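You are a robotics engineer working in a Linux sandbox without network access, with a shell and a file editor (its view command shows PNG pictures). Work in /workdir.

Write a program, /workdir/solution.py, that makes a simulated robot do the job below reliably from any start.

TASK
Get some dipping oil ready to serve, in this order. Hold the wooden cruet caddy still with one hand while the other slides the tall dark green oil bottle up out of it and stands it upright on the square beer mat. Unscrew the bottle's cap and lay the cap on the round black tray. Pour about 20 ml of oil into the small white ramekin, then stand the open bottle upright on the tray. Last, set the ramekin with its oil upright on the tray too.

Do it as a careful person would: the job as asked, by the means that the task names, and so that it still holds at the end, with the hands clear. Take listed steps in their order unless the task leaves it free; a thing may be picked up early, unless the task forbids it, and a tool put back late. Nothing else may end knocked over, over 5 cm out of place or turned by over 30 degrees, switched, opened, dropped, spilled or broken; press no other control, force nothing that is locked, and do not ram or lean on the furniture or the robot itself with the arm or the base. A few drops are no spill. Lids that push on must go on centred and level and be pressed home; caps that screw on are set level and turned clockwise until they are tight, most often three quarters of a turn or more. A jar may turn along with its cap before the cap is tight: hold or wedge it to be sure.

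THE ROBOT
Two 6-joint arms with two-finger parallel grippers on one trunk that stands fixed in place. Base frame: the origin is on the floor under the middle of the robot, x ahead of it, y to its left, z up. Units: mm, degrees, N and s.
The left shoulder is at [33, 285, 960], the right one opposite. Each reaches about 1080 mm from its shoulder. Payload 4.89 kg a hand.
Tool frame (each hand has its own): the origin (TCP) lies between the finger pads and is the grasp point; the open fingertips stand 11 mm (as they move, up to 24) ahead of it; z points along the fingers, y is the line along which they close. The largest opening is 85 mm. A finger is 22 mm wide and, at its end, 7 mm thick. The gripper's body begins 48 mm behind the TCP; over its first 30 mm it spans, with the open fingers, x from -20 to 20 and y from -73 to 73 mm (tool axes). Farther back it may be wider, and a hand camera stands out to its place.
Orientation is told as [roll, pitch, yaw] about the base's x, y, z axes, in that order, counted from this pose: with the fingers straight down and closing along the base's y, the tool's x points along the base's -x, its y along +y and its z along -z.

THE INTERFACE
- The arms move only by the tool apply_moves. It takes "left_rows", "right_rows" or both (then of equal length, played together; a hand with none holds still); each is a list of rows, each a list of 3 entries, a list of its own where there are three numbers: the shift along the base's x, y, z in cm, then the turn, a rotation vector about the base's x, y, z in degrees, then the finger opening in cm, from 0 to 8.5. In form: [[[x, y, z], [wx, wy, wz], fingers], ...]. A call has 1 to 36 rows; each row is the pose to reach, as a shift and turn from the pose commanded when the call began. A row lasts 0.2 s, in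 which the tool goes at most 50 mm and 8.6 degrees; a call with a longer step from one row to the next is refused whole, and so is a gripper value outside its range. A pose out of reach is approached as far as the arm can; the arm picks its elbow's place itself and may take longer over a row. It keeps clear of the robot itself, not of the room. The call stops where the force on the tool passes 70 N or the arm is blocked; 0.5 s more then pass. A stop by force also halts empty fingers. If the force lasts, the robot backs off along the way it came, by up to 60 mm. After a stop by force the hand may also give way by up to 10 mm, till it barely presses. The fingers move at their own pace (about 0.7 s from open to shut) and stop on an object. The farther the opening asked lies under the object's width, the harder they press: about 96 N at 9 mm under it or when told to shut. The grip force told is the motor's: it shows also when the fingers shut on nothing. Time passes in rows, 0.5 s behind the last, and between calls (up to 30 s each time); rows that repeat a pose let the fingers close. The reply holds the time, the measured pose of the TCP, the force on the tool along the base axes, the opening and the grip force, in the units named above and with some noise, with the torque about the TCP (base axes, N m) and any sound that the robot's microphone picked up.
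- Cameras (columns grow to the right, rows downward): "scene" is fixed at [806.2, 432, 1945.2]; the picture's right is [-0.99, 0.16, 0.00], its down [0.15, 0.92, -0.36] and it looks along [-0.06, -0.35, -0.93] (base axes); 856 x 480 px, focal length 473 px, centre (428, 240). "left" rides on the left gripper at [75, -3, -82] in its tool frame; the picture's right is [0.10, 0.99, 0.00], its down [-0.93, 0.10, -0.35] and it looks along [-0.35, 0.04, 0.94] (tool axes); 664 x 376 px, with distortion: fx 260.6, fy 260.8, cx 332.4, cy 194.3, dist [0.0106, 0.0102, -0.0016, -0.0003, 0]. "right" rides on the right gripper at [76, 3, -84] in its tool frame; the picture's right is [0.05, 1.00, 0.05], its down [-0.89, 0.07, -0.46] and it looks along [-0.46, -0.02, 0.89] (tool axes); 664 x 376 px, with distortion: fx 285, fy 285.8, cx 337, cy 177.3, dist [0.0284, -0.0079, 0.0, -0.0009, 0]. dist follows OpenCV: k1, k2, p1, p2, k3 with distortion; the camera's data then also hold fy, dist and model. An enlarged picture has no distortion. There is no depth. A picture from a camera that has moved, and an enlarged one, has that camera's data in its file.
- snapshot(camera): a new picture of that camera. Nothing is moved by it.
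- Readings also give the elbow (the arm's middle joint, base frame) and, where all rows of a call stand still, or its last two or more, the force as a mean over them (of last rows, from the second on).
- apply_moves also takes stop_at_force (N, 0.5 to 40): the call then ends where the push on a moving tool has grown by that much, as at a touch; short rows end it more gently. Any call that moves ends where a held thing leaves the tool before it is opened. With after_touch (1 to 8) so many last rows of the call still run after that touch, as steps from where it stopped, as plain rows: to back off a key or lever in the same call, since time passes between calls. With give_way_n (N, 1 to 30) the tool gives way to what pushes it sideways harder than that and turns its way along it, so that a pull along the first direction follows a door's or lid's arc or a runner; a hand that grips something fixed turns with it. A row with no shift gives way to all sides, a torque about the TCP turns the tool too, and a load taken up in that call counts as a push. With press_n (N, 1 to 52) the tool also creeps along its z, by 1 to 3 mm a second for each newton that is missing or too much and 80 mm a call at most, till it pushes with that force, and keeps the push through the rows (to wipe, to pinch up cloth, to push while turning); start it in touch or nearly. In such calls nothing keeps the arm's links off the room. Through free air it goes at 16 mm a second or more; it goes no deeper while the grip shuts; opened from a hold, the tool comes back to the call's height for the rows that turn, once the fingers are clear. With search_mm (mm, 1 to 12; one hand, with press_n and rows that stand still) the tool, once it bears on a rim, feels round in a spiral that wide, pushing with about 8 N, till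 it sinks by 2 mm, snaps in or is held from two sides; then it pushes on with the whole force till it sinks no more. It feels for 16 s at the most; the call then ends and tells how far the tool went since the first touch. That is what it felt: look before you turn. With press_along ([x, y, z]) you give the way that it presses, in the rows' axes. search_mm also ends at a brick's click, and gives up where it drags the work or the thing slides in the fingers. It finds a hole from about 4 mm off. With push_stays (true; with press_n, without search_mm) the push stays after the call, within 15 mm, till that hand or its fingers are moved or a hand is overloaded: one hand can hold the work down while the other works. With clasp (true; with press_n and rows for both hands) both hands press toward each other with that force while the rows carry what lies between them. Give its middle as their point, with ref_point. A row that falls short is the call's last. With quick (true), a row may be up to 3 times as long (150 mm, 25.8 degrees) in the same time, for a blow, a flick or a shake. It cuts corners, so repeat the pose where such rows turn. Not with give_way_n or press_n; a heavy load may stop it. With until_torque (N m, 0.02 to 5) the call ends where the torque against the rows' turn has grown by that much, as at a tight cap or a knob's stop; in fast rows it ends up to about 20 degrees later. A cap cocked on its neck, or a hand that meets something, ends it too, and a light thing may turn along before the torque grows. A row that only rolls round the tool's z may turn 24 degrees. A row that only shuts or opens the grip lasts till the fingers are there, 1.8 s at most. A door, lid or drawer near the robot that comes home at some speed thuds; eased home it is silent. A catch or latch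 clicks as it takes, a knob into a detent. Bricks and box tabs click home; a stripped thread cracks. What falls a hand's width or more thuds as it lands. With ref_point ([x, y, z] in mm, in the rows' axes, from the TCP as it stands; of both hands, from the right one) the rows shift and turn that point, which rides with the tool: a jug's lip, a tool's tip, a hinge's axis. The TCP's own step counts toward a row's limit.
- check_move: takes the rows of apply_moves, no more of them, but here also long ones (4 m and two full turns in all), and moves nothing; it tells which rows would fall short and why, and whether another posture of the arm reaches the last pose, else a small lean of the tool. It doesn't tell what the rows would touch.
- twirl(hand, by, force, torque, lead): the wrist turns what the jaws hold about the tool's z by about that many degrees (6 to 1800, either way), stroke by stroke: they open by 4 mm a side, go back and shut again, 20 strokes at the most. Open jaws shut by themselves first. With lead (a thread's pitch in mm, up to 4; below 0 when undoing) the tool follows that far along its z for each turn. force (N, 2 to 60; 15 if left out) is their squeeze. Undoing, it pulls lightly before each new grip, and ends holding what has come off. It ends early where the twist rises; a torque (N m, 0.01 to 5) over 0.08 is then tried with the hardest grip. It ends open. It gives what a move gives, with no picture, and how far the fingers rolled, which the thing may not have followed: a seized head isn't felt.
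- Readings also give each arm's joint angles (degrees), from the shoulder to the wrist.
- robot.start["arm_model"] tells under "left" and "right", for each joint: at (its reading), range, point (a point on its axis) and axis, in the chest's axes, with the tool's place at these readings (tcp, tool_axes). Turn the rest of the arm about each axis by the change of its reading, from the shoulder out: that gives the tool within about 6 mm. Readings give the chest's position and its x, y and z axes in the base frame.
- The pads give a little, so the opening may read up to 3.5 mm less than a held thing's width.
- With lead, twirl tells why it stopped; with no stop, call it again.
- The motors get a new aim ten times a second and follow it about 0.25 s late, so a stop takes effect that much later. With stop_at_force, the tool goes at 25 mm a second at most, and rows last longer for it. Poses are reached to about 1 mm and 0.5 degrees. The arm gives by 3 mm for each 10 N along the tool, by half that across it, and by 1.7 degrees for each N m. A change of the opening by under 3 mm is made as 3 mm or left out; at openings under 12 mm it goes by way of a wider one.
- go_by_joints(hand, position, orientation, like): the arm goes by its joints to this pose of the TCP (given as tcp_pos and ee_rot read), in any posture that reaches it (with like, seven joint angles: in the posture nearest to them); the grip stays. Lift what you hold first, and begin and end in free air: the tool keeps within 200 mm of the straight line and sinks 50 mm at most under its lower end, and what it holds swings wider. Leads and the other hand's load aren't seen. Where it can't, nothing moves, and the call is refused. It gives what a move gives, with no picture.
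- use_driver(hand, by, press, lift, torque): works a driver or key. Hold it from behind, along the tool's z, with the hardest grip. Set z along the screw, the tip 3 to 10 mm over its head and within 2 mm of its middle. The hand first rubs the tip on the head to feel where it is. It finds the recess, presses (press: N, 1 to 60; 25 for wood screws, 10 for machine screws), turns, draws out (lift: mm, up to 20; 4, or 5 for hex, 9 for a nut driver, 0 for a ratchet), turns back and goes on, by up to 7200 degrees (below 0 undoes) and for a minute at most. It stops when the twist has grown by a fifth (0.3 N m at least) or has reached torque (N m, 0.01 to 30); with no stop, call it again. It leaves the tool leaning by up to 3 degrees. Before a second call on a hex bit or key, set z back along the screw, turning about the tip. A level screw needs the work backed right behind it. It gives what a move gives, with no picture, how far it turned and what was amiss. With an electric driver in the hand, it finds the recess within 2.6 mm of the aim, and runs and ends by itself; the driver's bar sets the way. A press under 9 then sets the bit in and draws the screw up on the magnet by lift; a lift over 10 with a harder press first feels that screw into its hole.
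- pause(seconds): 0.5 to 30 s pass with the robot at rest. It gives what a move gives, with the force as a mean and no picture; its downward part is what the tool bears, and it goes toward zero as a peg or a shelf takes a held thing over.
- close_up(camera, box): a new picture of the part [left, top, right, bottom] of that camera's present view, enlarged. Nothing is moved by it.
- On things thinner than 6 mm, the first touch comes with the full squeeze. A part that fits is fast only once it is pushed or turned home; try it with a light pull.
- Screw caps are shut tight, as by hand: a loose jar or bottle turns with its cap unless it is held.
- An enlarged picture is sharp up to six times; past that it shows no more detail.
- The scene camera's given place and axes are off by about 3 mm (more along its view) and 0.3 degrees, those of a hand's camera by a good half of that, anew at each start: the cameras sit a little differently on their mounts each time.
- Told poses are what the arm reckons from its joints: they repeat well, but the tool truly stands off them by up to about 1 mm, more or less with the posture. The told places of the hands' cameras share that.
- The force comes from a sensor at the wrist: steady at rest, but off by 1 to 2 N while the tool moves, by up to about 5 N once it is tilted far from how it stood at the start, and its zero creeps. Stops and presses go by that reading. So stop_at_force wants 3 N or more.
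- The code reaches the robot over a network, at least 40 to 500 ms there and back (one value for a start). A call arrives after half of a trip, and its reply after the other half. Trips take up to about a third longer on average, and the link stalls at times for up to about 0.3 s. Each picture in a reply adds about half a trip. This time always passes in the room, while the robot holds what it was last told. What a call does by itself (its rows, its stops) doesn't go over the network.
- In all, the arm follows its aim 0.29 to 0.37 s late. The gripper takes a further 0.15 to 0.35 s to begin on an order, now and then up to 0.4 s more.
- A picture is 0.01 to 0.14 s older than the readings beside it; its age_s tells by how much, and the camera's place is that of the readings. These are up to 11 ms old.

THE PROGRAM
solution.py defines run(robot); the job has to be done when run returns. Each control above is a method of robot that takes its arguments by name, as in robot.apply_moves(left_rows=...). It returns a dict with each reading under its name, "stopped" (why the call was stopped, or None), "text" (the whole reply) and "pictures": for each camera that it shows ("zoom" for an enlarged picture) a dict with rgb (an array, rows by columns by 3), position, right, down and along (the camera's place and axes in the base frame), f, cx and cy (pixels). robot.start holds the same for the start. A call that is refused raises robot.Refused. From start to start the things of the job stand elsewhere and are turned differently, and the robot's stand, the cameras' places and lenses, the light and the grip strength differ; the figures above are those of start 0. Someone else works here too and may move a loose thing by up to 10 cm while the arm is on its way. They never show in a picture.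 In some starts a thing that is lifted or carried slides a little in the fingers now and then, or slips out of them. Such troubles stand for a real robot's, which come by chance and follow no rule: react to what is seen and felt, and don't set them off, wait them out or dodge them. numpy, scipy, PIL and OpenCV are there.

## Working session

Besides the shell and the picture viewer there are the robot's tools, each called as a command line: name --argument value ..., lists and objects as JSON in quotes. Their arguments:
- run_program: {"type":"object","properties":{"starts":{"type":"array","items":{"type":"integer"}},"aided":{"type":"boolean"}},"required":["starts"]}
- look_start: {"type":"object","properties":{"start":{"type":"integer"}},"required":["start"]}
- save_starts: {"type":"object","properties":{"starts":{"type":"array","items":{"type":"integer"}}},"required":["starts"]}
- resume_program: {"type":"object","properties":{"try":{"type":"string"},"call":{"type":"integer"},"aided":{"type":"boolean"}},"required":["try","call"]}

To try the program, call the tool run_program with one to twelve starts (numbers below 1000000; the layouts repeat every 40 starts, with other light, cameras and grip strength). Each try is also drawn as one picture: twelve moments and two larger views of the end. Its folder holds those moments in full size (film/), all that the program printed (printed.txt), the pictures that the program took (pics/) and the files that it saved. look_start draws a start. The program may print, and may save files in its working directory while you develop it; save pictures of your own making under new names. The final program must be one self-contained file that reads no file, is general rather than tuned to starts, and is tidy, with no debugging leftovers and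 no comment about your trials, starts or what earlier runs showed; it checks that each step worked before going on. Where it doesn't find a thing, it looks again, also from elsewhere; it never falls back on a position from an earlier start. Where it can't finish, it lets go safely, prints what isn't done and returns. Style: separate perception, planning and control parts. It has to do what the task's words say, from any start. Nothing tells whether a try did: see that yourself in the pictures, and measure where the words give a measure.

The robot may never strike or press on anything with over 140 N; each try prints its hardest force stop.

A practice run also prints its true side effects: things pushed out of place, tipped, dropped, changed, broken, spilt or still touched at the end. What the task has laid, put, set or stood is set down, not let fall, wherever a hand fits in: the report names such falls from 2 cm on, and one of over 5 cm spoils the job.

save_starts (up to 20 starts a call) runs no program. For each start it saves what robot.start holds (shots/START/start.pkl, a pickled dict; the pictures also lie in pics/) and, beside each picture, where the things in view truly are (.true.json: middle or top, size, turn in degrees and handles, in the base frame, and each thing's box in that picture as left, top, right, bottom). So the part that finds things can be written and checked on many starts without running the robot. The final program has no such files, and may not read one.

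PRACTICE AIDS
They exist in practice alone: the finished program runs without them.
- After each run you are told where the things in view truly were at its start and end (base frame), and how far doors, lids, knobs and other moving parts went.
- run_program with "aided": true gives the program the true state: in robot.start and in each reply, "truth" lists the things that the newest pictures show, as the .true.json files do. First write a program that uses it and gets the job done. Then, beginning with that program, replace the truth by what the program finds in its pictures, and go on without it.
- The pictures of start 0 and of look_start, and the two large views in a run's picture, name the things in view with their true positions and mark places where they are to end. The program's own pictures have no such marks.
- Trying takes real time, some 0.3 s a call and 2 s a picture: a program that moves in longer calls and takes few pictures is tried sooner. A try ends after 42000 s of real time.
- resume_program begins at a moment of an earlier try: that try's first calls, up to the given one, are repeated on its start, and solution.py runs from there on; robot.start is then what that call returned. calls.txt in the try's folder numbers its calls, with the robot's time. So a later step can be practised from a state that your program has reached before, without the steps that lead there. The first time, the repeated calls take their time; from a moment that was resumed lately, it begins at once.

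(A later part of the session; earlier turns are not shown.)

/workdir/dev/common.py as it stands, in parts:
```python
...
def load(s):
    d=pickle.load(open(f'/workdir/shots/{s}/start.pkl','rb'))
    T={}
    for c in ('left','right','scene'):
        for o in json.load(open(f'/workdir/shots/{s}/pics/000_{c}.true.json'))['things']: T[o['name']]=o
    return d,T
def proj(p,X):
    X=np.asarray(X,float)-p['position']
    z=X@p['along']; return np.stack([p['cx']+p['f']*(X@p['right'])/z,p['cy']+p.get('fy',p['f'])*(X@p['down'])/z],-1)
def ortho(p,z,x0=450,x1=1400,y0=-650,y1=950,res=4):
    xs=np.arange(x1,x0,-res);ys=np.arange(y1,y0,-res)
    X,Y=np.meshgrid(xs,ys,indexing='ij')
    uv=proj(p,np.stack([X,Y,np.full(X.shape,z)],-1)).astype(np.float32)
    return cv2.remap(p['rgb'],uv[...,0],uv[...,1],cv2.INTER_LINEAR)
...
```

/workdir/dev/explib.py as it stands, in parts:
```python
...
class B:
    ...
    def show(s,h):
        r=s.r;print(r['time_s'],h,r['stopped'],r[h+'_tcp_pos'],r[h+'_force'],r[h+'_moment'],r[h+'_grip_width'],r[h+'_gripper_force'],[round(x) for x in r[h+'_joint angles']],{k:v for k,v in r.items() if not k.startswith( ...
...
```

View /tmp/a.png

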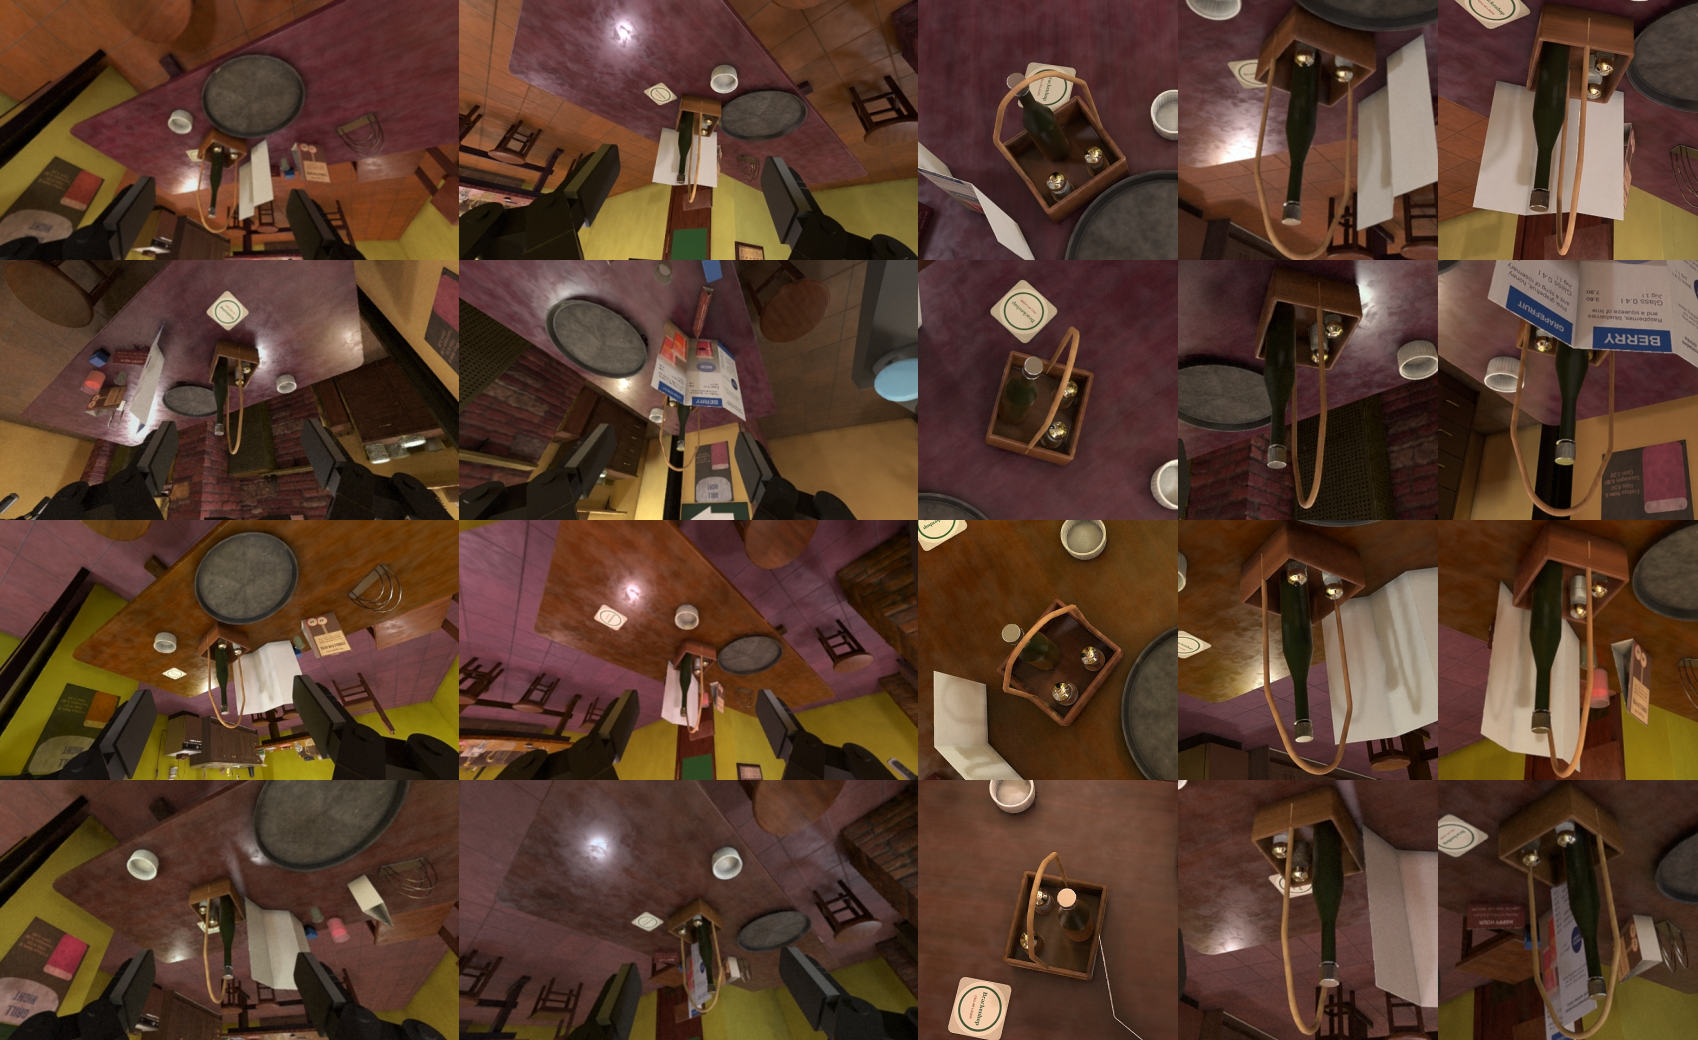

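```bash
mkdir -p /workdir/parts; cd /workdir; cat > parts/00_base.py <<'E'
"""Get dipping oil ready to serve with a two-armed robot.

The file has five parts: geometry, perception (outlines of the things fitted to
the pictures), planning (kinematics, clearances, grasps and paths), control
(the calls to the robot) and the job itself.  Lengths are in mm, angles in
degrees, and poses are 4 x 4 matrices in the base frame.
"""
from dataclasses import dataclass
from itertools import product

import cv2
import numpy as np
from scipy import ndimage
from scipy.spatial import ConvexHull, cKDTree
from scipy.spatial.transform import Rotation

HANDS = ("left", "right")
OTHER = {"left": "right", "right": "left"}
EX, EY, EZ = np.eye(3)

# Nominal shapes.  A thing's frame has its origin in the middle of its foot.
BOTTLE_PROFILE = np.array([(0, 27), (160, 27), (222, 11), (313, 11)], float)   # height, radius
BOTTLE_HEIGHT = 313.0
CAP_RADIUS, CAP_HEIGHT, CAP_TOP = 14.0, 22.0, 316.0
CADDY_HALF = np.array([80.0, 83.0])
CADDY_WALL, CADDY_FLOOR, CADDY_BOARD = 82.0, 8.0, 7.0
ROD_RADIUS = 4.5
HANDLE_HALF = np.array([(79, 82), (81, 270), (77, 285), (51, 341), (41, 358),
                        (28, 371), (14, 378), (0, 380.5)])                     # y, z
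RAMEKIN_RADIUS, RAMEKIN_HEIGHT = 44.7, 46.0
MAT_HALF, MAT_THICKNESS = 50.0, 1.7
TRAY_RADIUS, TRAY_RIM, TRAY_FLOOR = 175.0, 24.0, 5.0


class Failure(Exception):
    """A step could not be done."""


# =============================================================================
# Geometry
# =============================================================================

def norm(v):
    return np.linalg.norm(v, axis=-1)


def unit(v):
    v = np.asarray(v, float)
    return v / np.maximum(norm(v), 1e-9)[..., None]


def wrap(angle):
    return (angle + 180.0) % 360.0 - 180.0


def heading(angle):
    """Level unit vector(s) at an azimuth."""
    a = np.radians(angle)
    return np.stack([np.cos(a), np.sin(a), np.zeros_like(a)], -1)


def azimuth(v):
    return np.degrees(np.arctan2(v[..., 1], v[..., 0]))


def angle_between(a, b):
    return np.degrees(np.arccos(np.clip(np.sum(unit(a) * unit(b), -1), -1, 1)))


def frame(position=(0, 0, 0), axes=np.eye(3)):
    position, axes = np.asarray(position, float), np.asarray(axes, float)
    pose = np.zeros(np.broadcast_shapes(position.shape[:-1], axes.shape[:-2]) + (4, 4))
    pose[..., :3, :3], pose[..., :3, 3], pose[..., 3, 3] = axes, position, 1.0
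    return pose


def turn(axis, angle):
    """Pose(s) that turn about an axis through the origin."""
    vector = np.asarray(axis, float) * np.asarray(angle, float)[..., None]
    axes = Rotation.from_rotvec(vector.reshape(-1, 3), degrees=True).as_matrix()
    return frame(axes=axes.reshape(vector.shape + (3,)))


def slide(axis, distance):
    """Pose(s) that shift along an axis."""
    return frame(np.asarray(axis, float) * np.asarray(distance, float)[..., None])


def upright(position, yaw=0.0):
    return frame(position) @ turn(EZ, yaw)


def origin(pose):
    return pose[..., :3, 3]


def yaw_of(pose):
    return azimuth(pose[..., :3, 0])


def inverse(pose):
    return np.linalg.inv(pose)


def rotate(pose, vectors):
    return vectors @ np.swapaxes(pose[..., :3, :3], -1, -2)


def transform(pose, points):
    """Points (M, 3) as pose(s) (..., 4, 4) place them: (..., M, 3)."""
    return rotate(pose, points) + origin(pose)[..., None, :]


def turn_between(a, b):
    """Rotation vector, in base axes, that takes pose a to pose(s) b."""
    return Rotation.from_matrix(b[..., :3, :3] @ a[:3, :3].T).as_rotvec(degrees=True)


def line(poses, step=10.0, step_angle=3.0):
    """Poses along straight legs through the given ones, both ends included."""
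    path = [poses[0][None]]
    for a, b in zip(poses[:-1], poses[1:]):
        shift, spin = origin(b) - origin(a), turn_between(a, b)
        count = int(np.ceil(max(norm(shift) / step, norm(spin) / step_angle, 1e-6)))
        share = np.arange(1, count + 1) / count
        path.append(frame(origin(a) + share[:, None] * shift, (turn(spin, share) @ a)[:, :3, :3]))
    return np.concatenate(path)


def resample(corners, step):
    """Evenly spaced points of a polyline, and its directions there."""
    corners = np.asarray(corners, float)
    legs = np.diff(corners, axis=0)
    run = np.r_[0, np.cumsum(norm(legs))]
    count = max(1, round(run[-1] / step))
    at = (np.arange(count) + 0.5) * run[-1] / count
    points = np.stack([np.interp(at, run, column) for column in corners.T], -1)
    return points, unit(legs)[np.searchsorted(run, at) - 1]


def ring(radius, height, count):
    """Points of a level circle, anticlockwise, and its directions there."""
    angles = (np.arange(count) + 0.5) * 360.0 / count
    return radius * heading(angles) + height * EZ, heading(angles + 90.0)


def rectangle(half_x, half_y, height):
    return [(sx * half_x, sy * half_y, height)
            for sx, sy in ((1, -1), (1, 1), (-1, 1), (-1, -1), (1, -1))]


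def grid(*ranges):
    return np.stack(np.meshgrid(*ranges, indexing="ij"), -1).reshape(-1, len(ranges)).astype(float)


def spread(half, step):
    """Multiples of step that cover -half .. half."""
    count = int(np.ceil(half / step - 0.5))
    return step * np.arange(-count, count + 1)


def handle_curve():
    side = np.vstack([HANDLE_HALF, HANDLE_HALF[-2::-1] * (-1, 1)])
    return np.c_[np.zeros(len(side)), side]


E
cat > parts/10_see.py <<'E'
# =============================================================================
# Perception
# =============================================================================

class View:
    """A picture with the camera that took it."""

    def __init__(self, camera, picture):
        self.camera = camera
        self.rgb = np.asarray(picture["rgb"])
        self.size = np.array(self.rgb.shape[1::-1])
        axes = np.column_stack([picture["right"], picture["down"], picture["along"]])
        self.pose = frame(picture["position"], Rotation.from_matrix(axes).as_matrix())
        self.focal = np.array([picture["f"], picture.get("fy", picture["f"])], float)
        self.centre = np.array([picture["cx"], picture["cy"]], float) - 0.5
        self.distortion = picture.get("dist")

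    @property
    def eye(self):
        return origin(self.pose)

    def project(self, points):
        """Pixel coordinates and depths of points."""
        local = (np.asarray(points, float) - self.eye) @ self.pose[:3, :3]
        xy = local[..., :2] / np.maximum(local[..., 2:], 1.0)
        if self.distortion is not None:
            k1, k2, p1, p2, k3 = self.distortion
            x, y = np.moveaxis(np.clip(xy, -1.5, 1.5), -1, 0)
            r2 = x * x + y * y
            xy = xy * (1 + r2 * (k1 + r2 * (k2 + r2 * k3)))[..., None] + np.stack(
                [2 * p1 * x * y + p2 * (r2 + 2 * x * x), p1 * (r2 + 2 * y * y) + 2 * p2 * x * y], -1)
        return xy * self.focal + self.centre, local[..., 2]

    def pixels_per_mm(self, point):
        return self.focal[0] / max(self.project(point)[1], 40.0)

    def log_colour(self, shrink=1.0, blur=1.0):
        """The picture in logarithms, where shade and colour cast only add a constant."""
        rgb = self.rgb.astype(np.float32)
        if shrink < 1.0:
            rgb = cv2.resize(rgb, None, fx=shrink, fy=shrink, interpolation=cv2.INTER_AREA)
        return np.log(cv2.GaussianBlur(rgb, (0, 0), blur) + 12.0)

    def open_pixels(self, balls, point):
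        """1 where none of the balls (x, y, z, radius) stands in front of a point's distance."""
        mask = np.ones(self.rgb.shape[:2], np.uint8)
        balls = balls[norm(balls[:, :3] - self.eye) < norm(point - self.eye) + 20.0]
        balls = balls[self.project(balls[:, :3])[1] > balls[:, 3] + 5.0]
        sight = unit(balls[:, :3] - self.eye)
        across = unit(np.cross(sight, self.pose[:3, 1]))
        circle = heading(np.arange(0, 360, 30))[:, :2] @ np.stack([across, np.cross(sight, across)], 1)
        for corners in self.project(balls[:, None, :3] + balls[:, None, 3:] * circle)[0]:
            cv2.fillConvexPoly(mask, np.clip(corners, -2e4, 2e4).round().astype(np.int32), 0)
        return mask


def sample(image, uv, outside=None):
    """Bilinear samples of an image; beyond its border they repeat it, or take the value given."""
    flat = uv.reshape(-1, 2).astype(np.float32)
    padded = np.resize(flat, (len(flat) // 1024 + 1, 1024, 2))
    border = cv2.BORDER_REPLICATE if outside is None else cv2.BORDER_CONSTANT
    values = cv2.remap(image.astype(np.float32, copy=False), padded, None, cv2.INTER_LINEAR,
                       borderMode=border, borderValue=(outside or 0,) * 4)
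    return values.reshape((-1,) + image.shape[2:])[:len(flat)].reshape(uv.shape[:-1] + image.shape[2:])


# How the inner side of an edge differs from the outer one, as weights of log red, green and blue.
WHITER, LIGHTER, DARKER, GREYER, WARMER, UNLIKE = range(6)
CONTRASTS = np.array([(0, .4, .6), (.6, .4, 0), (-.6, -.2, -.2), (-1.3, .1, .7),
                      (1.3, .5, -1.5), (.4, .3, .3)], np.float32)


class Outline:
    """The edges by which a thing is recognised.

    Each is a point and a direction on a rod; the edge is that rod's right-hand
    silhouette.  It shows when the line of sight has a positive share along its facing.
    """

    def __init__(self, *pieces):
        columns = [np.concatenate(column) for column in zip(*pieces)]
        self.points, self.tangents, self.radii, self.kinds, self.facings = columns
        self.middle = (self.points.min(0) + self.points.max(0)) / 2

    @staticmethod
    def piece(curve, kind, radius=0.0, facing=(0, 0, 0)):
        points, tangents = curve
        return (points, tangents, np.broadcast_to(radius, len(points)),
                np.full(len(points), kind), np.broadcast_to(facing, points.shape))

    @staticmethod
    def rod(curve, kind, radius):
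        return [Outline.piece((curve[0], sign * curve[1]), kind, radius) for sign in (1, -1)]

    def seen(self, view, pose):
        """Edge points, their pixels, outward pixel normals, and which of them show."""
        centres = transform(pose, self.points)
        sight = unit(centres - view.eye)
        tangents = unit(rotate(pose, self.tangents))
        outward = np.cross(sight, tangents)
        points = centres + self.radii[:, None] * unit(outward)
        uv, depth = view.project(points)
        along = unit(view.project(points + tangents)[0] - uv)
        shows = ((np.sum(rotate(pose, self.facings) * sight, -1) >= 0)
                 & (norm(outward) > 0.22) & (depth > 30.0))
        return points, uv, np.stack([-along[..., 1], along[..., 0]], -1), shows


def ramekin_outline():
    rim, foot = ring(RAMEKIN_RADIUS - 2.2, RAMEKIN_HEIGHT - 2.2, 56), ring(39.0, 3.0, 40)
    radial = lambda curve: unit(curve[0] * (1, 1, 0))
    return Outline(Outline.piece(rim, WHITER, 2.2, radial(rim) - 0.06 * EZ),
                   Outline.piece((rim[0][::2], -rim[1][::2]), UNLIKE, 2.2, -radial(rim)[::2]),
                   Outline.piece(foot, WHITER, 3.0, -radial(foot) + 0.1 * EZ))


def mat_outline():
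    corners = np.array(rectangle(MAT_HALF, MAT_HALF, MAT_THICKNESS))
    return Outline(*[Outline.piece(resample([0.88 * a + 0.12 * b, 0.12 * a + 0.88 * b], 6.0), WHITER)
                     for a, b in zip(corners[:-1], corners[1:])])


def tray_outline():
    return Outline(Outline.piece(ring(TRAY_RADIUS - 2.0, TRAY_RIM - 2.0, 72), GREYER, 2.0))


def caddy_outline():
    pieces = Outline.rod(resample(handle_curve(), 22.0), WARMER, ROD_RADIUS)
    inner = resample(rectangle(*(CADDY_HALF - CADDY_BOARD), CADDY_WALL - 1.0)[::-1], 19.0)
    outer = resample(rectangle(*CADDY_HALF, CADDY_WALL - 1.0), 20.5)
    return Outline(*pieces, Outline.piece(inner, LIGHTER),
                   Outline.piece(outer, UNLIKE, facing=np.cross(outer[1], EZ)))


def bottle_outline(capped, lowest=0.0):
    """The bottle from a height up: a caddy hides what is below its wall."""
    axis = resample([(lowest + 10.0) * EZ, 284.0 * EZ], 9.0)
    pieces = Outline.rod(axis, DARKER, np.interp(axis[0][:, 2], *BOTTLE_PROFILE.T))
    top = ring(CAP_RADIUS - 0.3, CAP_TOP, 24) if capped else ring(11.0, BOTTLE_HEIGHT, 16)
    if capped:
        pieces += Outline.rod(resample([297.0 * EZ, 314.0 * EZ], 5.0), UNLIKE, CAP_RADIUS)
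        pieces.append(Outline.piece(top, UNLIKE))
    else:
        pieces.append(Outline.piece(top, DARKER, facing=top[0] * (1, 1, 0)))
    if not lowest:
        foot = ring(26.5, 1.0, 20)
        pieces.append(Outline.piece(foot, DARKER, facing=-foot[0] * (1, 1, 0)))
    return Outline(*pieces)


OUTLINES = {"ramekin": ramekin_outline(), "mat": mat_outline(),
            "tray": tray_outline(), "caddy": caddy_outline()}
SEARCH_STEP, SEARCH_TILE, DIRECTIONS = 4.0, 60.0, 24


def edge_agreement(colour, kind, normals, at=None, faint=0.02):
    """How well the gradient of one contrast fits outward normals: 0 .. 1, at pixels or everywhere."""
    channel = colour @ CONTRASTS[kind]
    slope = np.dstack([cv2.Sobel(channel, cv2.CV_32F, *order, scale=-1 / 8) for order in ((1, 0), (0, 1))])
    if at is not None:
        slope = sample(slope, at)
    slope /= np.sqrt(np.sum(slope * slope, -1, keepdims=True) + np.float32(faint ** 2))
    cosine = slope @ normals.T.astype(np.float32) if at is None else np.sum(slope * normals, -1)
    square = np.square(cosine if kind == UNLIKE else np.maximum(cosine, 0))
    return square * square


def search(view, outline, open_pixels, poses, reach, keep=3):
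    """The best matches among the poses, each shifted level by up to reach (x, y)."""
    middle = transform(poses[0], outline.middle[None])[0]
    shrink = min(1.0, 0.5 / view.pixels_per_mm(middle))
    colour = view.log_colour(shrink, 1.0)
    height, width = colour.shape[:2]
    mask = cv2.resize(open_pixels, (width, height), interpolation=cv2.INTER_NEAREST)[..., None]
    kinds, kind_index = np.unique(outline.kinds, return_inverse=True)
    normals = heading(np.arange(DIRECTIONS) * 360.0 / DIRECTIONS)[:, :2]
    votes = np.zeros((len(kinds) + 1, DIRECTIONS, height + 2, width + 2), np.int8)
    for layer, kind in zip(votes, kinds):
        layer[:, 1:-1, 1:-1] = np.moveaxis((edge_agreement(colour, kind, normals) - 0.2) * 100 * mask, -1, 0)

    reach = np.broadcast_to(reach, 2)
    tiles = grid(spread(reach[0], SEARCH_TILE), spread(reach[1], SEARCH_TILE), [0])
    steps = grid(*[spread(min(r, SEARCH_TILE / 2), SEARCH_STEP) for r in reach]).astype(np.float32)
    matches = []
    for tile in tiles:
        anchors = frame(tile) @ poses
        points, uv, normal, shows = outline.seen(view, anchors)
        if np.mean(np.all((uv > 0) & (uv < view.size), -1)) < 0.15:
            continue
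        drift = np.stack([view.project(points + axis)[0] - uv for axis in (EX, EY)], -1) * shrink
        pixel = ((uv + 0.5) * shrink + 1.0).astype(np.float32)[..., None] + drift.astype(np.float32) @ steps.T
        direction = np.round(azimuth(normal) * DIRECTIONS / 360.0).astype(int) % DIRECTIONS
        layer = np.where(shows, kind_index, len(kinds)) * DIRECTIONS + direction
        index = (layer[..., None].astype(np.int32) * (height + 2)
                 + np.clip(pixel[..., 1, :], 0, height + 1).astype(np.int32)) * (width + 2)
        index += np.clip(pixel[..., 0, :], 0, width + 1).astype(np.int32)
        total = votes.take(index).sum(1, dtype=np.int32)
        which, step = np.unravel_index(total.argmax(), total.shape)
        matches.append((total[which, step], frame((*steps[step], 0)) @ anchors[which]))
    best = []
    for _, pose in sorted(matches, key=lambda match: -match[0]):
        if len(best) < keep and all(norm(origin(pose) - origin(other)) > 15.0 for other in best):
            best.append(pose)
    return best


def nudge(pose, freedom, amounts):
    """A pose changed in its own frame: shifted (x, y, z), turned (X, Y, Z) or widened (s)."""
    for letter, amount in zip(freedom, amounts):
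        if letter == "s":
            pose = pose @ np.diag([1 + amount / 100, 1 + amount / 100, 1, 1])
        else:
            axis = np.eye(3)["xyz".index(letter.lower())]
            pose = pose @ (slide(axis, amount) if letter.islower() else turn(axis, amount))
    return pose


def nearest_edges(colour, outline, uv, normals, reach):
    """For each edge of an outline: how many pixels outward the picture's edge lies, and its strength."""
    offsets = np.linspace(-reach, reach, 33)
    profile = np.exp(sample(colour, uv[:, None] + offsets[:, None] * normals[:, None]))
    profile /= profile.mean(1, keepdims=True)
    slope = -np.gradient(np.einsum("msc,mc->ms", profile, CONTRASTS[outline.kinds]), offsets, axis=1)
    slope = np.where(outline.kinds[:, None] == UNLIKE, np.abs(slope), slope)
    peaks = (slope[:, 1:-1] >= slope[:, :-2]) & (slope[:, 1:-1] > slope[:, 2:])
    merit = peaks * np.maximum(slope[:, 1:-1], 0) * (1 - 0.7 * (offsets[1:-1] / reach) ** 2)
    rows, peak = np.arange(len(uv)), merit.argmax(1) + 1
    before, top, after = (slope[rows, peak + k] for k in (-1, 0, 1))
    fraction = np.clip(0.5 * (after - before) / np.maximum(2 * top - before - after, 1e-6), -1, 1)
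    return offsets[peak] + fraction * (offsets[1] - offsets[0]), merit.max(1)


@dataclass
class Sighting:
    pose: np.ndarray
    match: float      # share of the edges in sight that were found
    in_sight: float   # share of the outline that nothing hides
    view: View

    @property
    def merit(self):
        return (self.match - 0.3) * self.in_sight ** 0.5

    @property
    def convincing(self):
        return self.in_sight > 0.35 and self.merit > 0.25


def refine(views, masks, outline, pose, freedom):
    """Pull an outline onto the edges of one or more views."""
    middle = transform(pose, outline.middle[None])[0]
    scales = [view.pixels_per_mm(middle) for view in views]
    colours = [view.log_colour(blur=max(0.7, 0.4 * scale)) for view, scale in zip(views, scales)]
    for reach in (7.0, 5.0, 4.0, 3.0, 2.0, 2.0):
        slopes, gaps, weights = [], [], []
        for view, mask, scale, colour in zip(views, masks, scales, colours):
            _, uv, normals, shows = outline.seen(view, pose)
            gap, strength = nearest_edges(colour, outline, uv, normals, max(reach * scale, 2.0))
            moved = [outline.seen(view, nudge(pose, letter, [0.1]))[1] - uv for letter in freedom]
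            slopes.append(np.einsum("kmc,mc->mk", moved, normals) / (0.1 * scale))
            gaps.append(gap / scale)
            weights.append(shows * (sample(mask, uv, 0) > 0.99) * np.minimum(strength / 0.03, 1.0))
        slope, gap, weight = np.vstack(slopes), np.concatenate(gaps), np.concatenate(weights)
        change = np.zeros(len(freedom))
        for _ in range(6):
            trust = weight / (1 + ((gap - slope @ change) / (0.35 * reach)) ** 2) ** 2
            change = np.linalg.solve(slope.T * trust @ slope + 0.01 * np.eye(len(freedom)), slope.T * trust @ gap)
        pose = nudge(pose, freedom, change)

    found = in_sight = total = 0
    for view, mask, scale, colour in zip(views, masks, scales, colours):
        _, uv, normals, shows = outline.seen(view, pose)
        gap, strength = nearest_edges(colour, outline, uv, normals, max(3.0 * scale, 2.5))
        agreement = np.zeros(len(uv))
        for kind in np.unique(outline.kinds):
            own = outline.kinds == kind
            agreement[own] = edge_agreement(colour, kind, normals[own], (uv + gap[:, None] * normals)[own], 0.012)
        visible = shows & (sample(mask, uv, 0) > 0.99)
        found += np.sum(visible & (strength > 0) & (np.abs(gap) < 0.5 + 1.2 * scale) & (agreement > 0.5))
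        in_sight, total = in_sight + visible.sum(), total + shows.sum()
    return Sighting(pose, found / max(in_sight, 1), in_sight / max(total, 1), views[0])


def sight(view, outline, poses, reach, freedom, balls):
    """The best fit of an outline near any of the poses, or None; balls may hide parts of it."""
    mask = view.open_pixels(balls, transform(poses[0], outline.middle[None])[0])
    fits = [refine([view], [mask], outline, pose, freedom) for pose in search(view, outline, mask, poses, reach)]
    return max(fits, key=lambda fit: fit.merit, default=None)


def variants(name, position):
    """The ways a thing can stand at a position, and what a fit may change about them."""
    if name == "tray":
        return np.array([nudge(frame(position), "s", [size]) for size in spread(14.0, 2.0)]), "xys"
    if name == "caddy":
        return upright(position, np.arange(0.0, 180.0, 5.0)), "xyZ"
    if name == "mat":
        return upright(position, np.arange(0.0, 90.0, 7.5)), "xyZ"
    return frame(position)[None], "xy"


E
cat > dev/build.sh <<'E'
cat /workdir/parts/*.py > /workdir/dev/sol.py
E
cat >> dev/common.py <<'E'
NAMES={'caddy':'cruet caddy','mat':'beer mat','tray':'round tray','ramekin':'ramekin','bottle':'tall oil bottle'}
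def tpose(S,o): return S.upright([*o['centre'][:2],o['foot_top_z'][0]],o['yaw'])
def draw(view,outline,pose,im=None,k=1):
    im=cv2.resize(view.rgb,None,fx=k,fy=k,interpolation=cv2.INTER_CUBIC) if im is None else im
    _,uv,n,sh=outline.seen(view,pose)
    for a,b in zip((uv[sh]+.5)*k-.5,n[sh]): cv2.line(im,tuple(a.round().astype(int)),tuple((a+3*b).round().astype(int)),(0,255,0),1)
    return im
E
cat > dev/t1.py <<'E'
import sys,time;sys.path.insert(0,'/workdir/dev')
from common import *
import sol as S
for s in map(int,sys.argv[1:]):
    d,T=load(s);v=S.View('scene',d['pictures']['scene']);o=f'{s:2d}'
    for n in S.OUTLINES:
        t=time.time();poses,fr=S.variants(n,[850,150,745])
        mask=np.ones(v.rgb.shape[:2],np.uint8)
        fits=sorted([S.refine([v],[mask],S.OUTLINES[n],p,fr) for p in S.search(v,S.OUTLINES[n],mask,poses,(390,750))],key=lambda f:-f.merit)
        f=fits[0];e=S.origin(f.pose)[:2]-T[NAMES[n]]['centre'][:2]
        o+=f' |{n[0]} {np.hypot(*e):3.0f} {f.match:.2f} {fits[1].match:.2f}'
    print(o,f'{time.time()-t:.1f}s',flush=True)
E
sh dev/build.sh; export OMP_NUM_THREADS=1; (python3 dev/t1.py $(seq 0 19) > /tmp/o1 2>&1 & python3 dev/t1.py $(seq 20 39) >/tmp/o2 2>&1; wait); cat /tmp/o1 /tmp/o2
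```

```text
 0 |r   8 0.82 0.39 |m   9 0.58 0.52 |t   6 0.99 0.26 |c   8 0.70 0.30 2.1s
 1 |r   6 0.81 0.58 |m   5 1.00 0.62 |t   4 0.96 0.46 |c   3 0.64 0.55 2.1s
 2 |r  11 0.82 0.56 |m  12 1.00 0.40 |t  12 0.99 0.46 |c   9 0.65 0.26 2.2s
 3 |r   2 0.82 0.60 |m   1 1.00 0.60 |t   3 1.00 0.50 |c   2 0.61 0.42 2.2s
 4 |r   6 0.89 0.67 |m   5 1.00 0.42 |t   2 0.97 0.21 |c   3 0.52 0.31 2.3s
 5 |r   3 0.92 0.55 |m   3 1.00 0.52 |t   1 0.89 0.36 |c   4 0.59 0.24 2.2s
 6 |r  10 0.89 0.60 |m  10 1.00 0.52 |t   4 0.99 0.43 |c  10 0.53 0.38 2.3s
 7 |r   4 0.87 0.75 |m   3 1.00 0.60 |t   2 1.00 0.47 |c   2 0.69 0.54 2.1s
 8 |r   6 0.79 0.66 |m   7 1.00 0.54 |t   2 0.97 0.45 |c   5 0.64 0.39 2.2s
 9 |r   8 0.82 0.65 |m   7 1.00 0.54 |t   6 0.97 0.29 |c   5 0.56 0.37 2.5s
10 |r   8 0.87 0.78 |m   7 1.00 0.63 |t   9 0.94 0.39 |c   7 0.81 0.63 2.5s
11 |r   8 0.69 0.67 |m   8 1.00 0.56 |t   7 0.94 0.32 |c   7 0.69 0.42 2.3s
12 |r   7 0.81 0.73 |m   4 1.00 0.48 |t   7 0.86 0.51 |c   4 0.73 0.30 2.0s
13 |r   8 0.90 0.53 |m  10 1.00 0.48 |t   3 0.97 0.47 |c 713 0.53 0.50 1.9s
14 |r  14 0.95 0.65 |m  18 1.00 0.58 |t  10 0.99 0.51 |c  10 0.46 0.34 2.2s
15 |r   1 0.82 0.52 |m   2 1.00 0.54 |t   3 1.00 0.36 |c  11 0.38 0.25 2.3s
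16 |r   5 0.78 0.67 |m   5 1.00 0.62 |t   6 0.99 0.39 |c   4 0.60 0.26 2.4s
17 |r   6 0.90 0.56 |m   7 1.00 0.60 |t   3 0.98 0.63 |c   7 0.60 0.55 2.0s
18 |r   6 0.89 0.44 |m   6 0.94 0.60 |t   9 1.00 0.46 |c   5 0.57 0.47 2.2s
19 |r   8 0.82 0.63 |m   9 1.00 0.69 |t   6 1.00 1.00 |c  11 0.55 0.39 2.3s
20 |r   8 0.85 0.58 |m   5 1.00 0.44 |t  10 0.88 0.79 |c   4 0.63 0.36 2.2s
21 |r   1 0.87 0.50 |m   3 1.00 0.62 |t   8 0.99 0.76 |c   3 0.64 0.36 2.2s
22 |r  16 0.83 0.61 |m  17 1.00 0.60 |t  16 1.00 0.72 |c  17 0.61 0.48 2.2s
23 |r   5 0.93 0.68 |m   7 1.00 0.63 |t   7 1.00 0.92 |c   4 0.60 0.50 2.3s
24 |r   7 0.80 0.62 |m   7 1.00 0.54 |t   7 0.97 0.64 |c 740 0.53 0.52 2.3s
25 |r  11 0.92 0.54 |m  12 1.00 0.54 |t  11 0.97 0.43 |c  12 0.59 0.38 2.0s
26 |r   6 0.89 0.59 |m   7 1.00 0.54 |t   3 0.97 0.53 |c   5 0.55 0.48 2.4s
27 |r   8 0.84 0.66 |m   7 1.00 0.56 |t  12 0.97 0.30 |c   6 0.56 0.45 2.1s
28 |r   5 0.97 0.59 |m   8 1.00 0.69 |t   3 0.97 0.56 |c   5 0.73 0.42 2.2s
29 |r   7 0.83 0.68 |m   6 1.00 0.58 |t   8 0.93 0.54 |c   8 0.64 0.41 2.3s
30 |r   2 0.85 0.54 |m   3 1.00 0.52 |t   3 1.00 0.42 |c   1 0.53 0.41 2.6s
31 |r   2 0.68 0.66 |m   2 1.00 0.52 |t   3 0.96 0.26 |c   1 0.48 0.39 2.3s
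32 |r   5 0.73 0.64 |m   6 1.00 0.58 |t   6 0.99 0.42 |c   7 0.60 0.51 2.2s
33 |r   2 0.84 0.61 |m   2 1.00 0.48 |t   2 0.99 0.29 |c   3 0.69 0.41 2.2s
34 |r   1 0.80 0.60 |m   0 1.00 0.65 |t   2 0.96 0.28 |c   5 0.61 0.33 2.2s
35 |r   7 0.92 0.80 |m  10 1.00 0.52 |t  11 0.96 0.40 |c  11 0.80 0.44 2.1s
36 |r   2 0.79 0.66 |m   3 1.00 0.56 |t   5 0.92 0.90 |c   5 0.66 0.49 2.4s
37 |r   6 0.90 0.53 |m   5 1.00 0.65 |t   6 1.00 0.49 |c   5 0.58 0.47 2.1s
38 |r   5 0.79 0.67 |m   5 1.00 0.62 |t   6 0.96 0.39 |c   5 0.59 0.59 2.1s
39 |r   7 0.85 0.62 |m   4 1.00 0.67 |t   7 0.95 0.58 |c 711 0.50 0.47 2.0s
```

```bash
cd /workdir; cat > dev/t2.py <<'E'
import sys,time;sys.path.insert(0,'/workdir/dev')
from common import *
import sol as S
np.set_printoptions(linewidth=220,precision=1,suppress=True)
n=sys.argv[1];O=S.OUTLINES[n];G=[];ims=[];K={k:[] for k in range(6)};errs=[]
for s in [0,4,9,11,13,15,18,24,34,36,38,39]:
    d,T=load(s);o=pickle.load(open(f'runs/010_start{s}/out.pkl','rb'));tp=tpose(S,T[NAMES[n]]);line=f'{s:2d}'
    for c in ('scene','left','right'):
        v=S.View(c,o[c,NAMES[n]]);poses,fr=S.variants(n,S.origin(tp))
        f=S.sight(v,O,poses,28,fr+'z',np.zeros((0,4)))
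        e=S.origin(f.pose)-S.origin(tp);r=S.unit(S.origin(tp)-v.eye);errs.append(e@r/S.norm(S.origin(tp)-v.eye)*100)
        line+=f' | lat {S.norm(e-(e@r)*r):4.1f} dep% {errs[-1]:5.1f} m {f.match:.2f}'
        if n=='caddy': line+=f' yaw {(S.yaw_of(f.pose)-S.yaw_of(tp)+90)%180-90:4.1f}'
        sc=v.pixels_per_mm(S.origin(f.pose)+O.middle);col=v.log_colour(blur=max(.7,.4*sc))
        _,uv,nn,sh=O.seen(v,f.pose);g,st=S.nearest_edges(col,O,uv,nn,3*sc);G.append(np.where(sh&(st>.01),g/sc,np.nan))
        if s in(4,13):
            im=draw(v,O,f.pose);h,w,_=im.shape;ims.append(cv2.resize(im[:,w//2-h//2:w//2+h//2],(440,440)))
    print(line)
G=np.array(G);print('median dep',np.median(np.reshape(errs,(-1,3)),0));print(np.nanmedian(G,0))
cv2.imwrite('/tmp/a.png',np.vstack([np.hstack(ims[:3]),np.hstack(ims[3:])])[...,::-1])
E
export OMP_NUM_THREADS=1; python3 -W ignore dev/t2.py mat | tail -7; python3 -W ignore dev/t2.py ramekin | tail -9; python3 -W ignore dev/t2.py caddy
```

```text
34 | lat  0.7 dep%  -0.2 m 1.00 | lat  3.4 dep%   0.3 m 1.00 | lat  5.1 dep%  -0.0 m 1.00
36 | lat  3.2 dep%  -0.3 m 1.00 | lat  1.4 dep%   0.7 m 0.63 | lat  2.4 dep%  -0.6 m 1.00
38 | lat  6.8 dep%  -0.3 m 1.00 | lat  4.5 dep%  -0.3 m 1.00 | lat  4.6 dep%   0.2 m 1.00
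39 | lat  5.0 dep%  -0.0 m 1.00 | lat  1.8 dep%  -0.5 m 1.00 | lat  2.3 dep%   0.3 m 1.00
median dep [-0.1 -0.2 -0.1]
[ 0.   0.1  0.   0.   0.   0.   0.   0.   0.   0.   0.   0.   0.   0.   0.  -0.  -0.   0.   0.   0.   0.   0.   0.   0.   0.   0.1 -0.   0.   0.  -0.   0.   0.   0.   0.   0.   0.   0.   0.   0.   0.   0.   0.   0.
  0.   0.   0.   0.   0.   0.   0.   0.   0. ]
24 | lat  7.3 dep%  -0.9 m 0.95 | lat  3.6 dep%  -2.0 m 0.97 | lat 23.4 dep%   5.4 m 0.19
34 | lat  0.9 dep%  -1.3 m 1.00 | lat  2.1 dep%  -1.2 m 0.98 | lat  4.2 dep%  -1.4 m 1.00
36 | lat  3.7 dep%  -1.4 m 0.98 | lat  0.7 dep%  -1.4 m 1.00 | lat  2.6 dep%  -1.8 m 1.00
38 | lat  6.1 dep%  -1.2 m 0.92 | lat  4.0 dep%  -1.6 m 0.98 | lat  4.9 dep%  -1.4 m 0.98
39 | lat  5.6 dep%  -1.0 m 0.88 | lat  2.6 dep%  -1.8 m 0.98 | lat  4.0 dep%  -1.4 m 0.98
median dep [-1.2 -1.5 -1.4]
[-0.1 -0.  -0.1 -0.  -0.1 -0.1 -0.1 -0.  -0.  -0.  -0.  -0.   0.  -0.   0.  -0.1 -0.1 -0.1 -0.1 -0.  -0.1 -0.  -0.1 -0.  -0.  -0.1 -0.1 -0.2 -0.2 -0.2 -0.1 -0.1 -0.1 -0.1 -0.1 -0.   0.   0.   0.1  0.   0.1  0.1  0.1
  0.1  0.1  0.  -0.  -0.  -0.  -0.  -0.  -0.  -0.  -0.  -0.1 -0.1  0.5  1.   0.7  0.5  0.6  0.5  0.4  0.5  0.4  0.5  0.5  0.6  0.6  0.7  0.7  0.6  0.6  0.7  0.6  0.5  0.6  0.5  0.3  0.5  0.3 -0.1  0.8  1.2  0.3  0.3
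  0.2  0.2  0.3  0.3  0.3  0.3  0.3  0.2  0.3  0.2  0.2  0.2  0.2  0.2  0.1  0.1  0.2  0.2  0.2  0.2  0.1  0.1  0.2  0.2  0.2  0.2  0.2  0.2  0.2  0.3  0.2  0.2  0.2  0.3  0.4  0.4  0.3  0.3]
 0 | lat  5.2 dep%  -0.5 m 0.75 yaw -1.4 | lat  0.7 dep%   0.2 m 0.59 yaw -0.7 | lat  5.9 dep%   0.8 m 0.76 yaw  0.2
 4 | lat  4.3 dep%  -0.7 m 0.77 yaw  0.6 | lat  2.9 dep%  -0.5 m 0.64 yaw -1.1 | lat  5.2 dep%   1.3 m 0.65 yaw  0.6
 9 | lat  4.1 dep%  -2.0 m 0.81 yaw -0.2 | lat  4.3 dep%  -0.3 m 0.79 yaw -0.7 | lat  1.4 dep%   0.2 m 0.51 yaw  0.2
11 | lat  8.4 dep%   0.8 m 0.86 yaw -0.6 | lat  1.3 dep%   0.1 m 0.67 yaw -0.5 | lat  3.2 dep%   0.2 m 0.80 yaw  0.5
13 | lat  3.7 dep%   1.3 m 0.63 yaw  0.4 | lat  4.3 dep%  -0.6 m 0.79 yaw -1.0 | lat  2.2 dep%   0.0 m 0.59 yaw -0.1
15 | lat  3.0 dep%   0.6 m 0.65 yaw -0.4 | lat  1.1 dep%  -0.1 m 0.66 yaw -0.6 | lat  3.7 dep%  -0.6 m 0.79 yaw  0.3
18 | lat  6.1 dep%   0.6 m 0.70 yaw -0.3 | lat  4.5 dep%   0.2 m 0.69 yaw  0.8 | lat  3.5 dep%  -0.2 m 0.79 yaw -0.7
24 | lat  4.5 dep%   0.8 m 0.76 yaw  0.4 | lat  4.2 dep%  -0.7 m 0.78 yaw -0.9 | lat 26.3 dep%  -6.2 m 0.21 yaw 19.3
34 | lat  2.0 dep%   0.7 m 0.82 yaw -0.9 | lat  3.9 dep%   0.8 m 0.78 yaw -0.1 | lat  6.2 dep%  -0.1 m 0.75 yaw  0.7
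36 | lat  4.7 dep%   0.1 m 0.85 yaw  0.1 | lat  2.5 dep%  -0.1 m 0.61 yaw -0.7 | lat  0.8 dep%   1.0 m 0.68 yaw -0.2
38 | lat  4.5 dep%   0.3 m 0.74 yaw  0.4 | lat  4.2 dep%  -0.1 m 0.63 yaw  0.3 | lat  7.8 dep%  -0.3 m 0.68 yaw -2.4
39 | lat  8.1 dep%   1.3 m 0.82 yaw -0.7 | lat  4.2 dep%  -0.6 m 0.67 yaw  1.1 | lat  6.1 dep%  -0.1 m 0.81 yaw -1.4
median dep [ 0.6 -0.1 -0. ]
[-0.2 -0.4 -0.2 -0.2  0.  -0.2 -0.  -0.2  0.4 -0.2  0.1 -0.1  0.1  0.  -0.2  0.1  0.  -0.3 -0.3 -0.2 -0.3  0.2 -0.2 -0.2 -0.   0.1 -0.1 -0.1  0.5  0.3  0.1 -0.   0.2 -0.4 -0.2 -0.2 -0.3 -0.2 -0.   0.1  0.1  0.1 -0.3
 -0.2 -0.2 -0.3  0.1 -0.  -0.4 -0.1 -0.1 -0.1 -0.2 -0.2 -0.2  0.   0.1  0.1 -0.3 -0.3 -0.2  0.  -0.   0.2 -0.5 -0.6 -0.6 -0.7  0.2 -0.   0.   0.1  0.  -0.   0.3  0.  -0.7 -0.8 -0.7 -0.4 -0.6 -0.8 -0.7  0.1  0.  -0.1
  0.   0.1  0.1 -0.3 -0.2 -0.3 -0.3 -0.2 -0.1 -0.  -0.2 -0.3 -0.1 -0.5 -0.2  0.3  0.1  0.1 -0.1 -0.2  0.  -0.3 -0.3 -0.4 -0.4 -0.2 -0.3 -0.4 -0.3 -0.  -0.2  0.2  0.1  0.   0.1  0.2  0.1]
```

View /tmp/a.png

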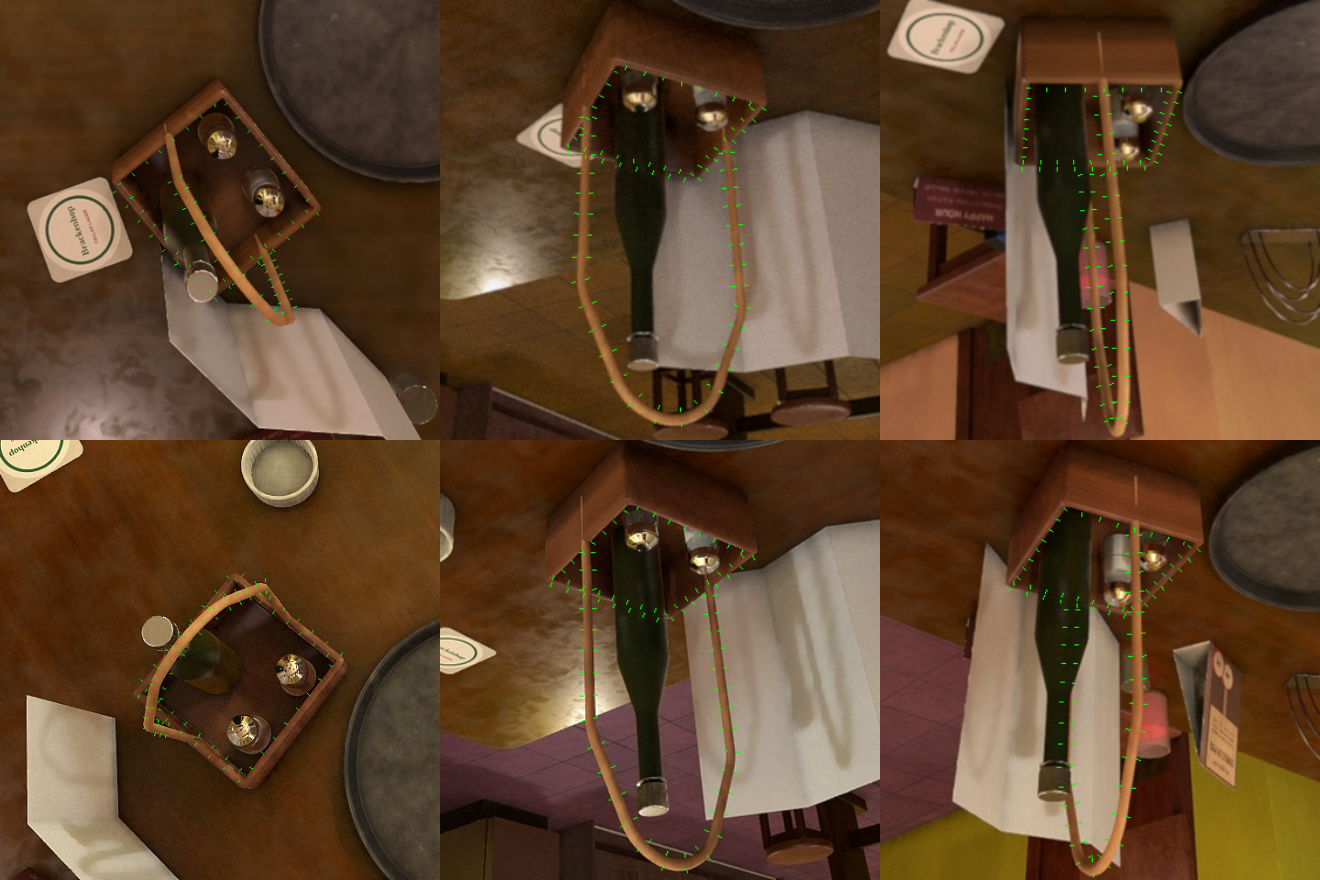

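```bash
cd /workdir; python3 - <<'E'
import re
p='parts/00_base.py';s=open(p).read()
s=s.replace("RAMEKIN_RADIUS, RAMEKIN_HEIGHT = 44.7, 46.0","RAMEKIN_RADIUS, RAMEKIN_HEIGHT, RAMEKIN_BEAD = 45.3, 46.0, 2.5")
open(p,'w').write(s)
p='parts/10_see.py';s=open(p).read()
s=s.replace("""    rim, foot = ring(RAMEKIN_RADIUS - 2.2, RAMEKIN_HEIGHT - 2.2, 56), ring(39.0, 3.0, 40)
""","""    rim = ring(RAMEKIN_RADIUS - RAMEKIN_BEAD, RAMEKIN_HEIGHT - RAMEKIN_BEAD, 56)
    foot = ring(40.2, 3.0, 40)
""").replace("WHITER, 2.2, radial","WHITER, RAMEKIN_BEAD, radial").replace("UNLIKE, 2.2, -radial","UNLIKE, RAMEKIN_BEAD, -radial")
open(p,'w').write(s)
E
cat > parts/12_clutter.py <<'E'
CLUTTER_CELL, CLUTTER_TOP = 8.0, 320.0
TABLE_X, TABLE_Y = np.arange(400.0, 1350.0, CLUTTER_CELL), np.arange(-800.0, 1000.0, CLUTTER_CELL)


def clutter_heights(views, table_z, bare_points, balls):
    """Heights of other things on the table, cell by cell.

    A cell counts as built up as far as its column looks unlike the bare table
    in every view that has it in sight; the balls are what is known already.
    """
    levels = np.arange(5.0, CLUTTER_TOP, 10.0)
    points = grid(TABLE_X, TABLE_Y, table_z + levels).reshape(len(TABLE_X), len(TABLE_Y), -1, 3)
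    unlike_views = like_views = 0
    for view in views:
        colour = view.log_colour(blur=0.5)
        mask = view.open_pixels(balls, view.eye - 1e4 * EZ)
        uv = view.project(bare_points)[0]
        bare = sample(colour, uv)[sample(mask, uv, 0) > 0.99]
        if len(bare) < 50:
            continue
        excess = colour - np.median(bare, 0).astype(np.float32)
        unlike = (excess @ CONTRASTS[WHITER] > 0.55) | (excess @ CONTRASTS[LIGHTER] > 0.55)
        slack = 3 if view.camera == "scene" else 2
        unlike = cv2.dilate(unlike * mask, np.ones((2 * slack + 1,) * 2, np.uint8))
        verdict = sample((2.0 * unlike - 1.0) * mask, view.project(points)[0], 0)
        unlike_views, like_views = unlike_views + (verdict > 0.5), like_views + (verdict < -0.5)
    evidence = np.cumsum(np.where(like_views > 0, -1.0, np.minimum(unlike_views, 2) / 2), -1)
    return np.where(evidence.max(-1) >= 4.0, levels[evidence.argmax(-1)] + 10.0, 0.0)


E
cat > dev/t3.py <<'E'
import sys,time;sys.path.insert(0,'/workdir/dev')
from common import *
import sol as S
ims=[]
for s in [0,4,9,11,13,15,18,24,34,36,38,39]:
    d,T=load(s);o=pickle.load(open(f'runs/010_start{s}/out.pkl','rb'));P={n:tpose(S,T[NAMES[n]]) for n in NAMES};z=P['caddy'][2,3]
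    def B(n,pts,r): return np.c_[S.transform(P[n],np.array(pts,float)),np.broadcast_to(r,len(pts))]
    g=S.grid(S.spread(180,25),S.spread(180,25),[10]);g=g[S.norm(g)<T['round tray']['size'][0]/2]
    balls=np.vstack([B('tray',g,22),B('mat',S.grid(S.spread(40,20),S.spread(40,20),[0]),20),B('ramekin',[[0,0,23]],58),B('caddy',S.resample(S.handle_curve(),8)[0],11),B('caddy',S.grid([-50,0,50],[-50,0,50],[45]),55),B('bottle',[[0,0,300]],25)])
    H=S.ConvexHull(balls[:,:2]);g=S.grid(S.TABLE_X,S.TABLE_Y,[z]);g=g[(g[:,:2]@H.equations[:,:2].T+H.equations[:,2]).max(1)<0]
    t=time.time();h=S.clutter_heights([S.View(c,o[c]) for c in('scene','left','right')],z,g,balls)
    im=ortho(o['scene'],z,400,1352,-800,1000,4.5).copy();hh=cv2.resize(h[::-1,::-1],im.shape[1::-1],interpolation=cv2.INTER_NEAREST)
    col=cv2.applyColorMap((hh/330*255).astype(np.uint8),cv2.COLORMAP_JET)[...,::-1];im[hh>0]=(0.3*im+.7*col)[hh>0]
    cv2.putText(im,str(s),(5,20),0,0.7,(255,255,0),2);ims.append(im)
print(time.time()-t)
cv2.imwrite('/tmp/a.png',np.vstack([np.hstack(ims[i*4:i*4+4]) for i in range(3)])[...,::-1])
E
sh dev/build.sh; python3 -W ignore dev/t2.py ramekin | tail -5; python3 dev/t3.py
```

```text
39 | lat  6.0 dep%   0.6 m 0.97 | lat  2.5 dep%  -0.4 m 0.98 | lat  3.4 dep%   0.0 m 0.98
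median dep [ 0.3 -0.2 -0. ]
[-0.1 -0.  -0.  -0.  -0.1 -0.1 -0.1  0.   0.   0.  -0.   0.   0.   0.1  0.1  0.1 -0.   0.   0.1  0.   0.   0.  -0.1  0.1  0.1  0.  -0.  -0.1 -0.2 -0.2 -0.1 -0.1 -0.2 -0.1 -0.  -0.   0.   0.1  0.1  0.1  0.1  0.1  0.2
  0.1  0.1  0.1  0.1  0.  -0.  -0.   0.   0.  -0.1 -0.1 -0.  -0.   0.7  0.4  0.   0.   0.1  0.1  0.  -0.  -0.1  0.   0.1  0.1  0.2  0.2  0.2  0.1  0.   0.1  0.1  0.1 -0.  -0.  -0.2  0.1  0.4 -0.   0.   0.4 -0.  -0.1
 -0.   0.  -0.1  0.   0.1  0.   0.1  0.1  0.1  0.1  0.1  0.2  0.1  0.1  0.   0.   0.   0.   0.   0.   0.1  0.2  0.2  0.2  0.1  0.1  0.   0.   0.1  0.  -0.1 -0.1 -0.2 -0.  -0.  -0.   0.   0.1]
0.16289424896240234
```

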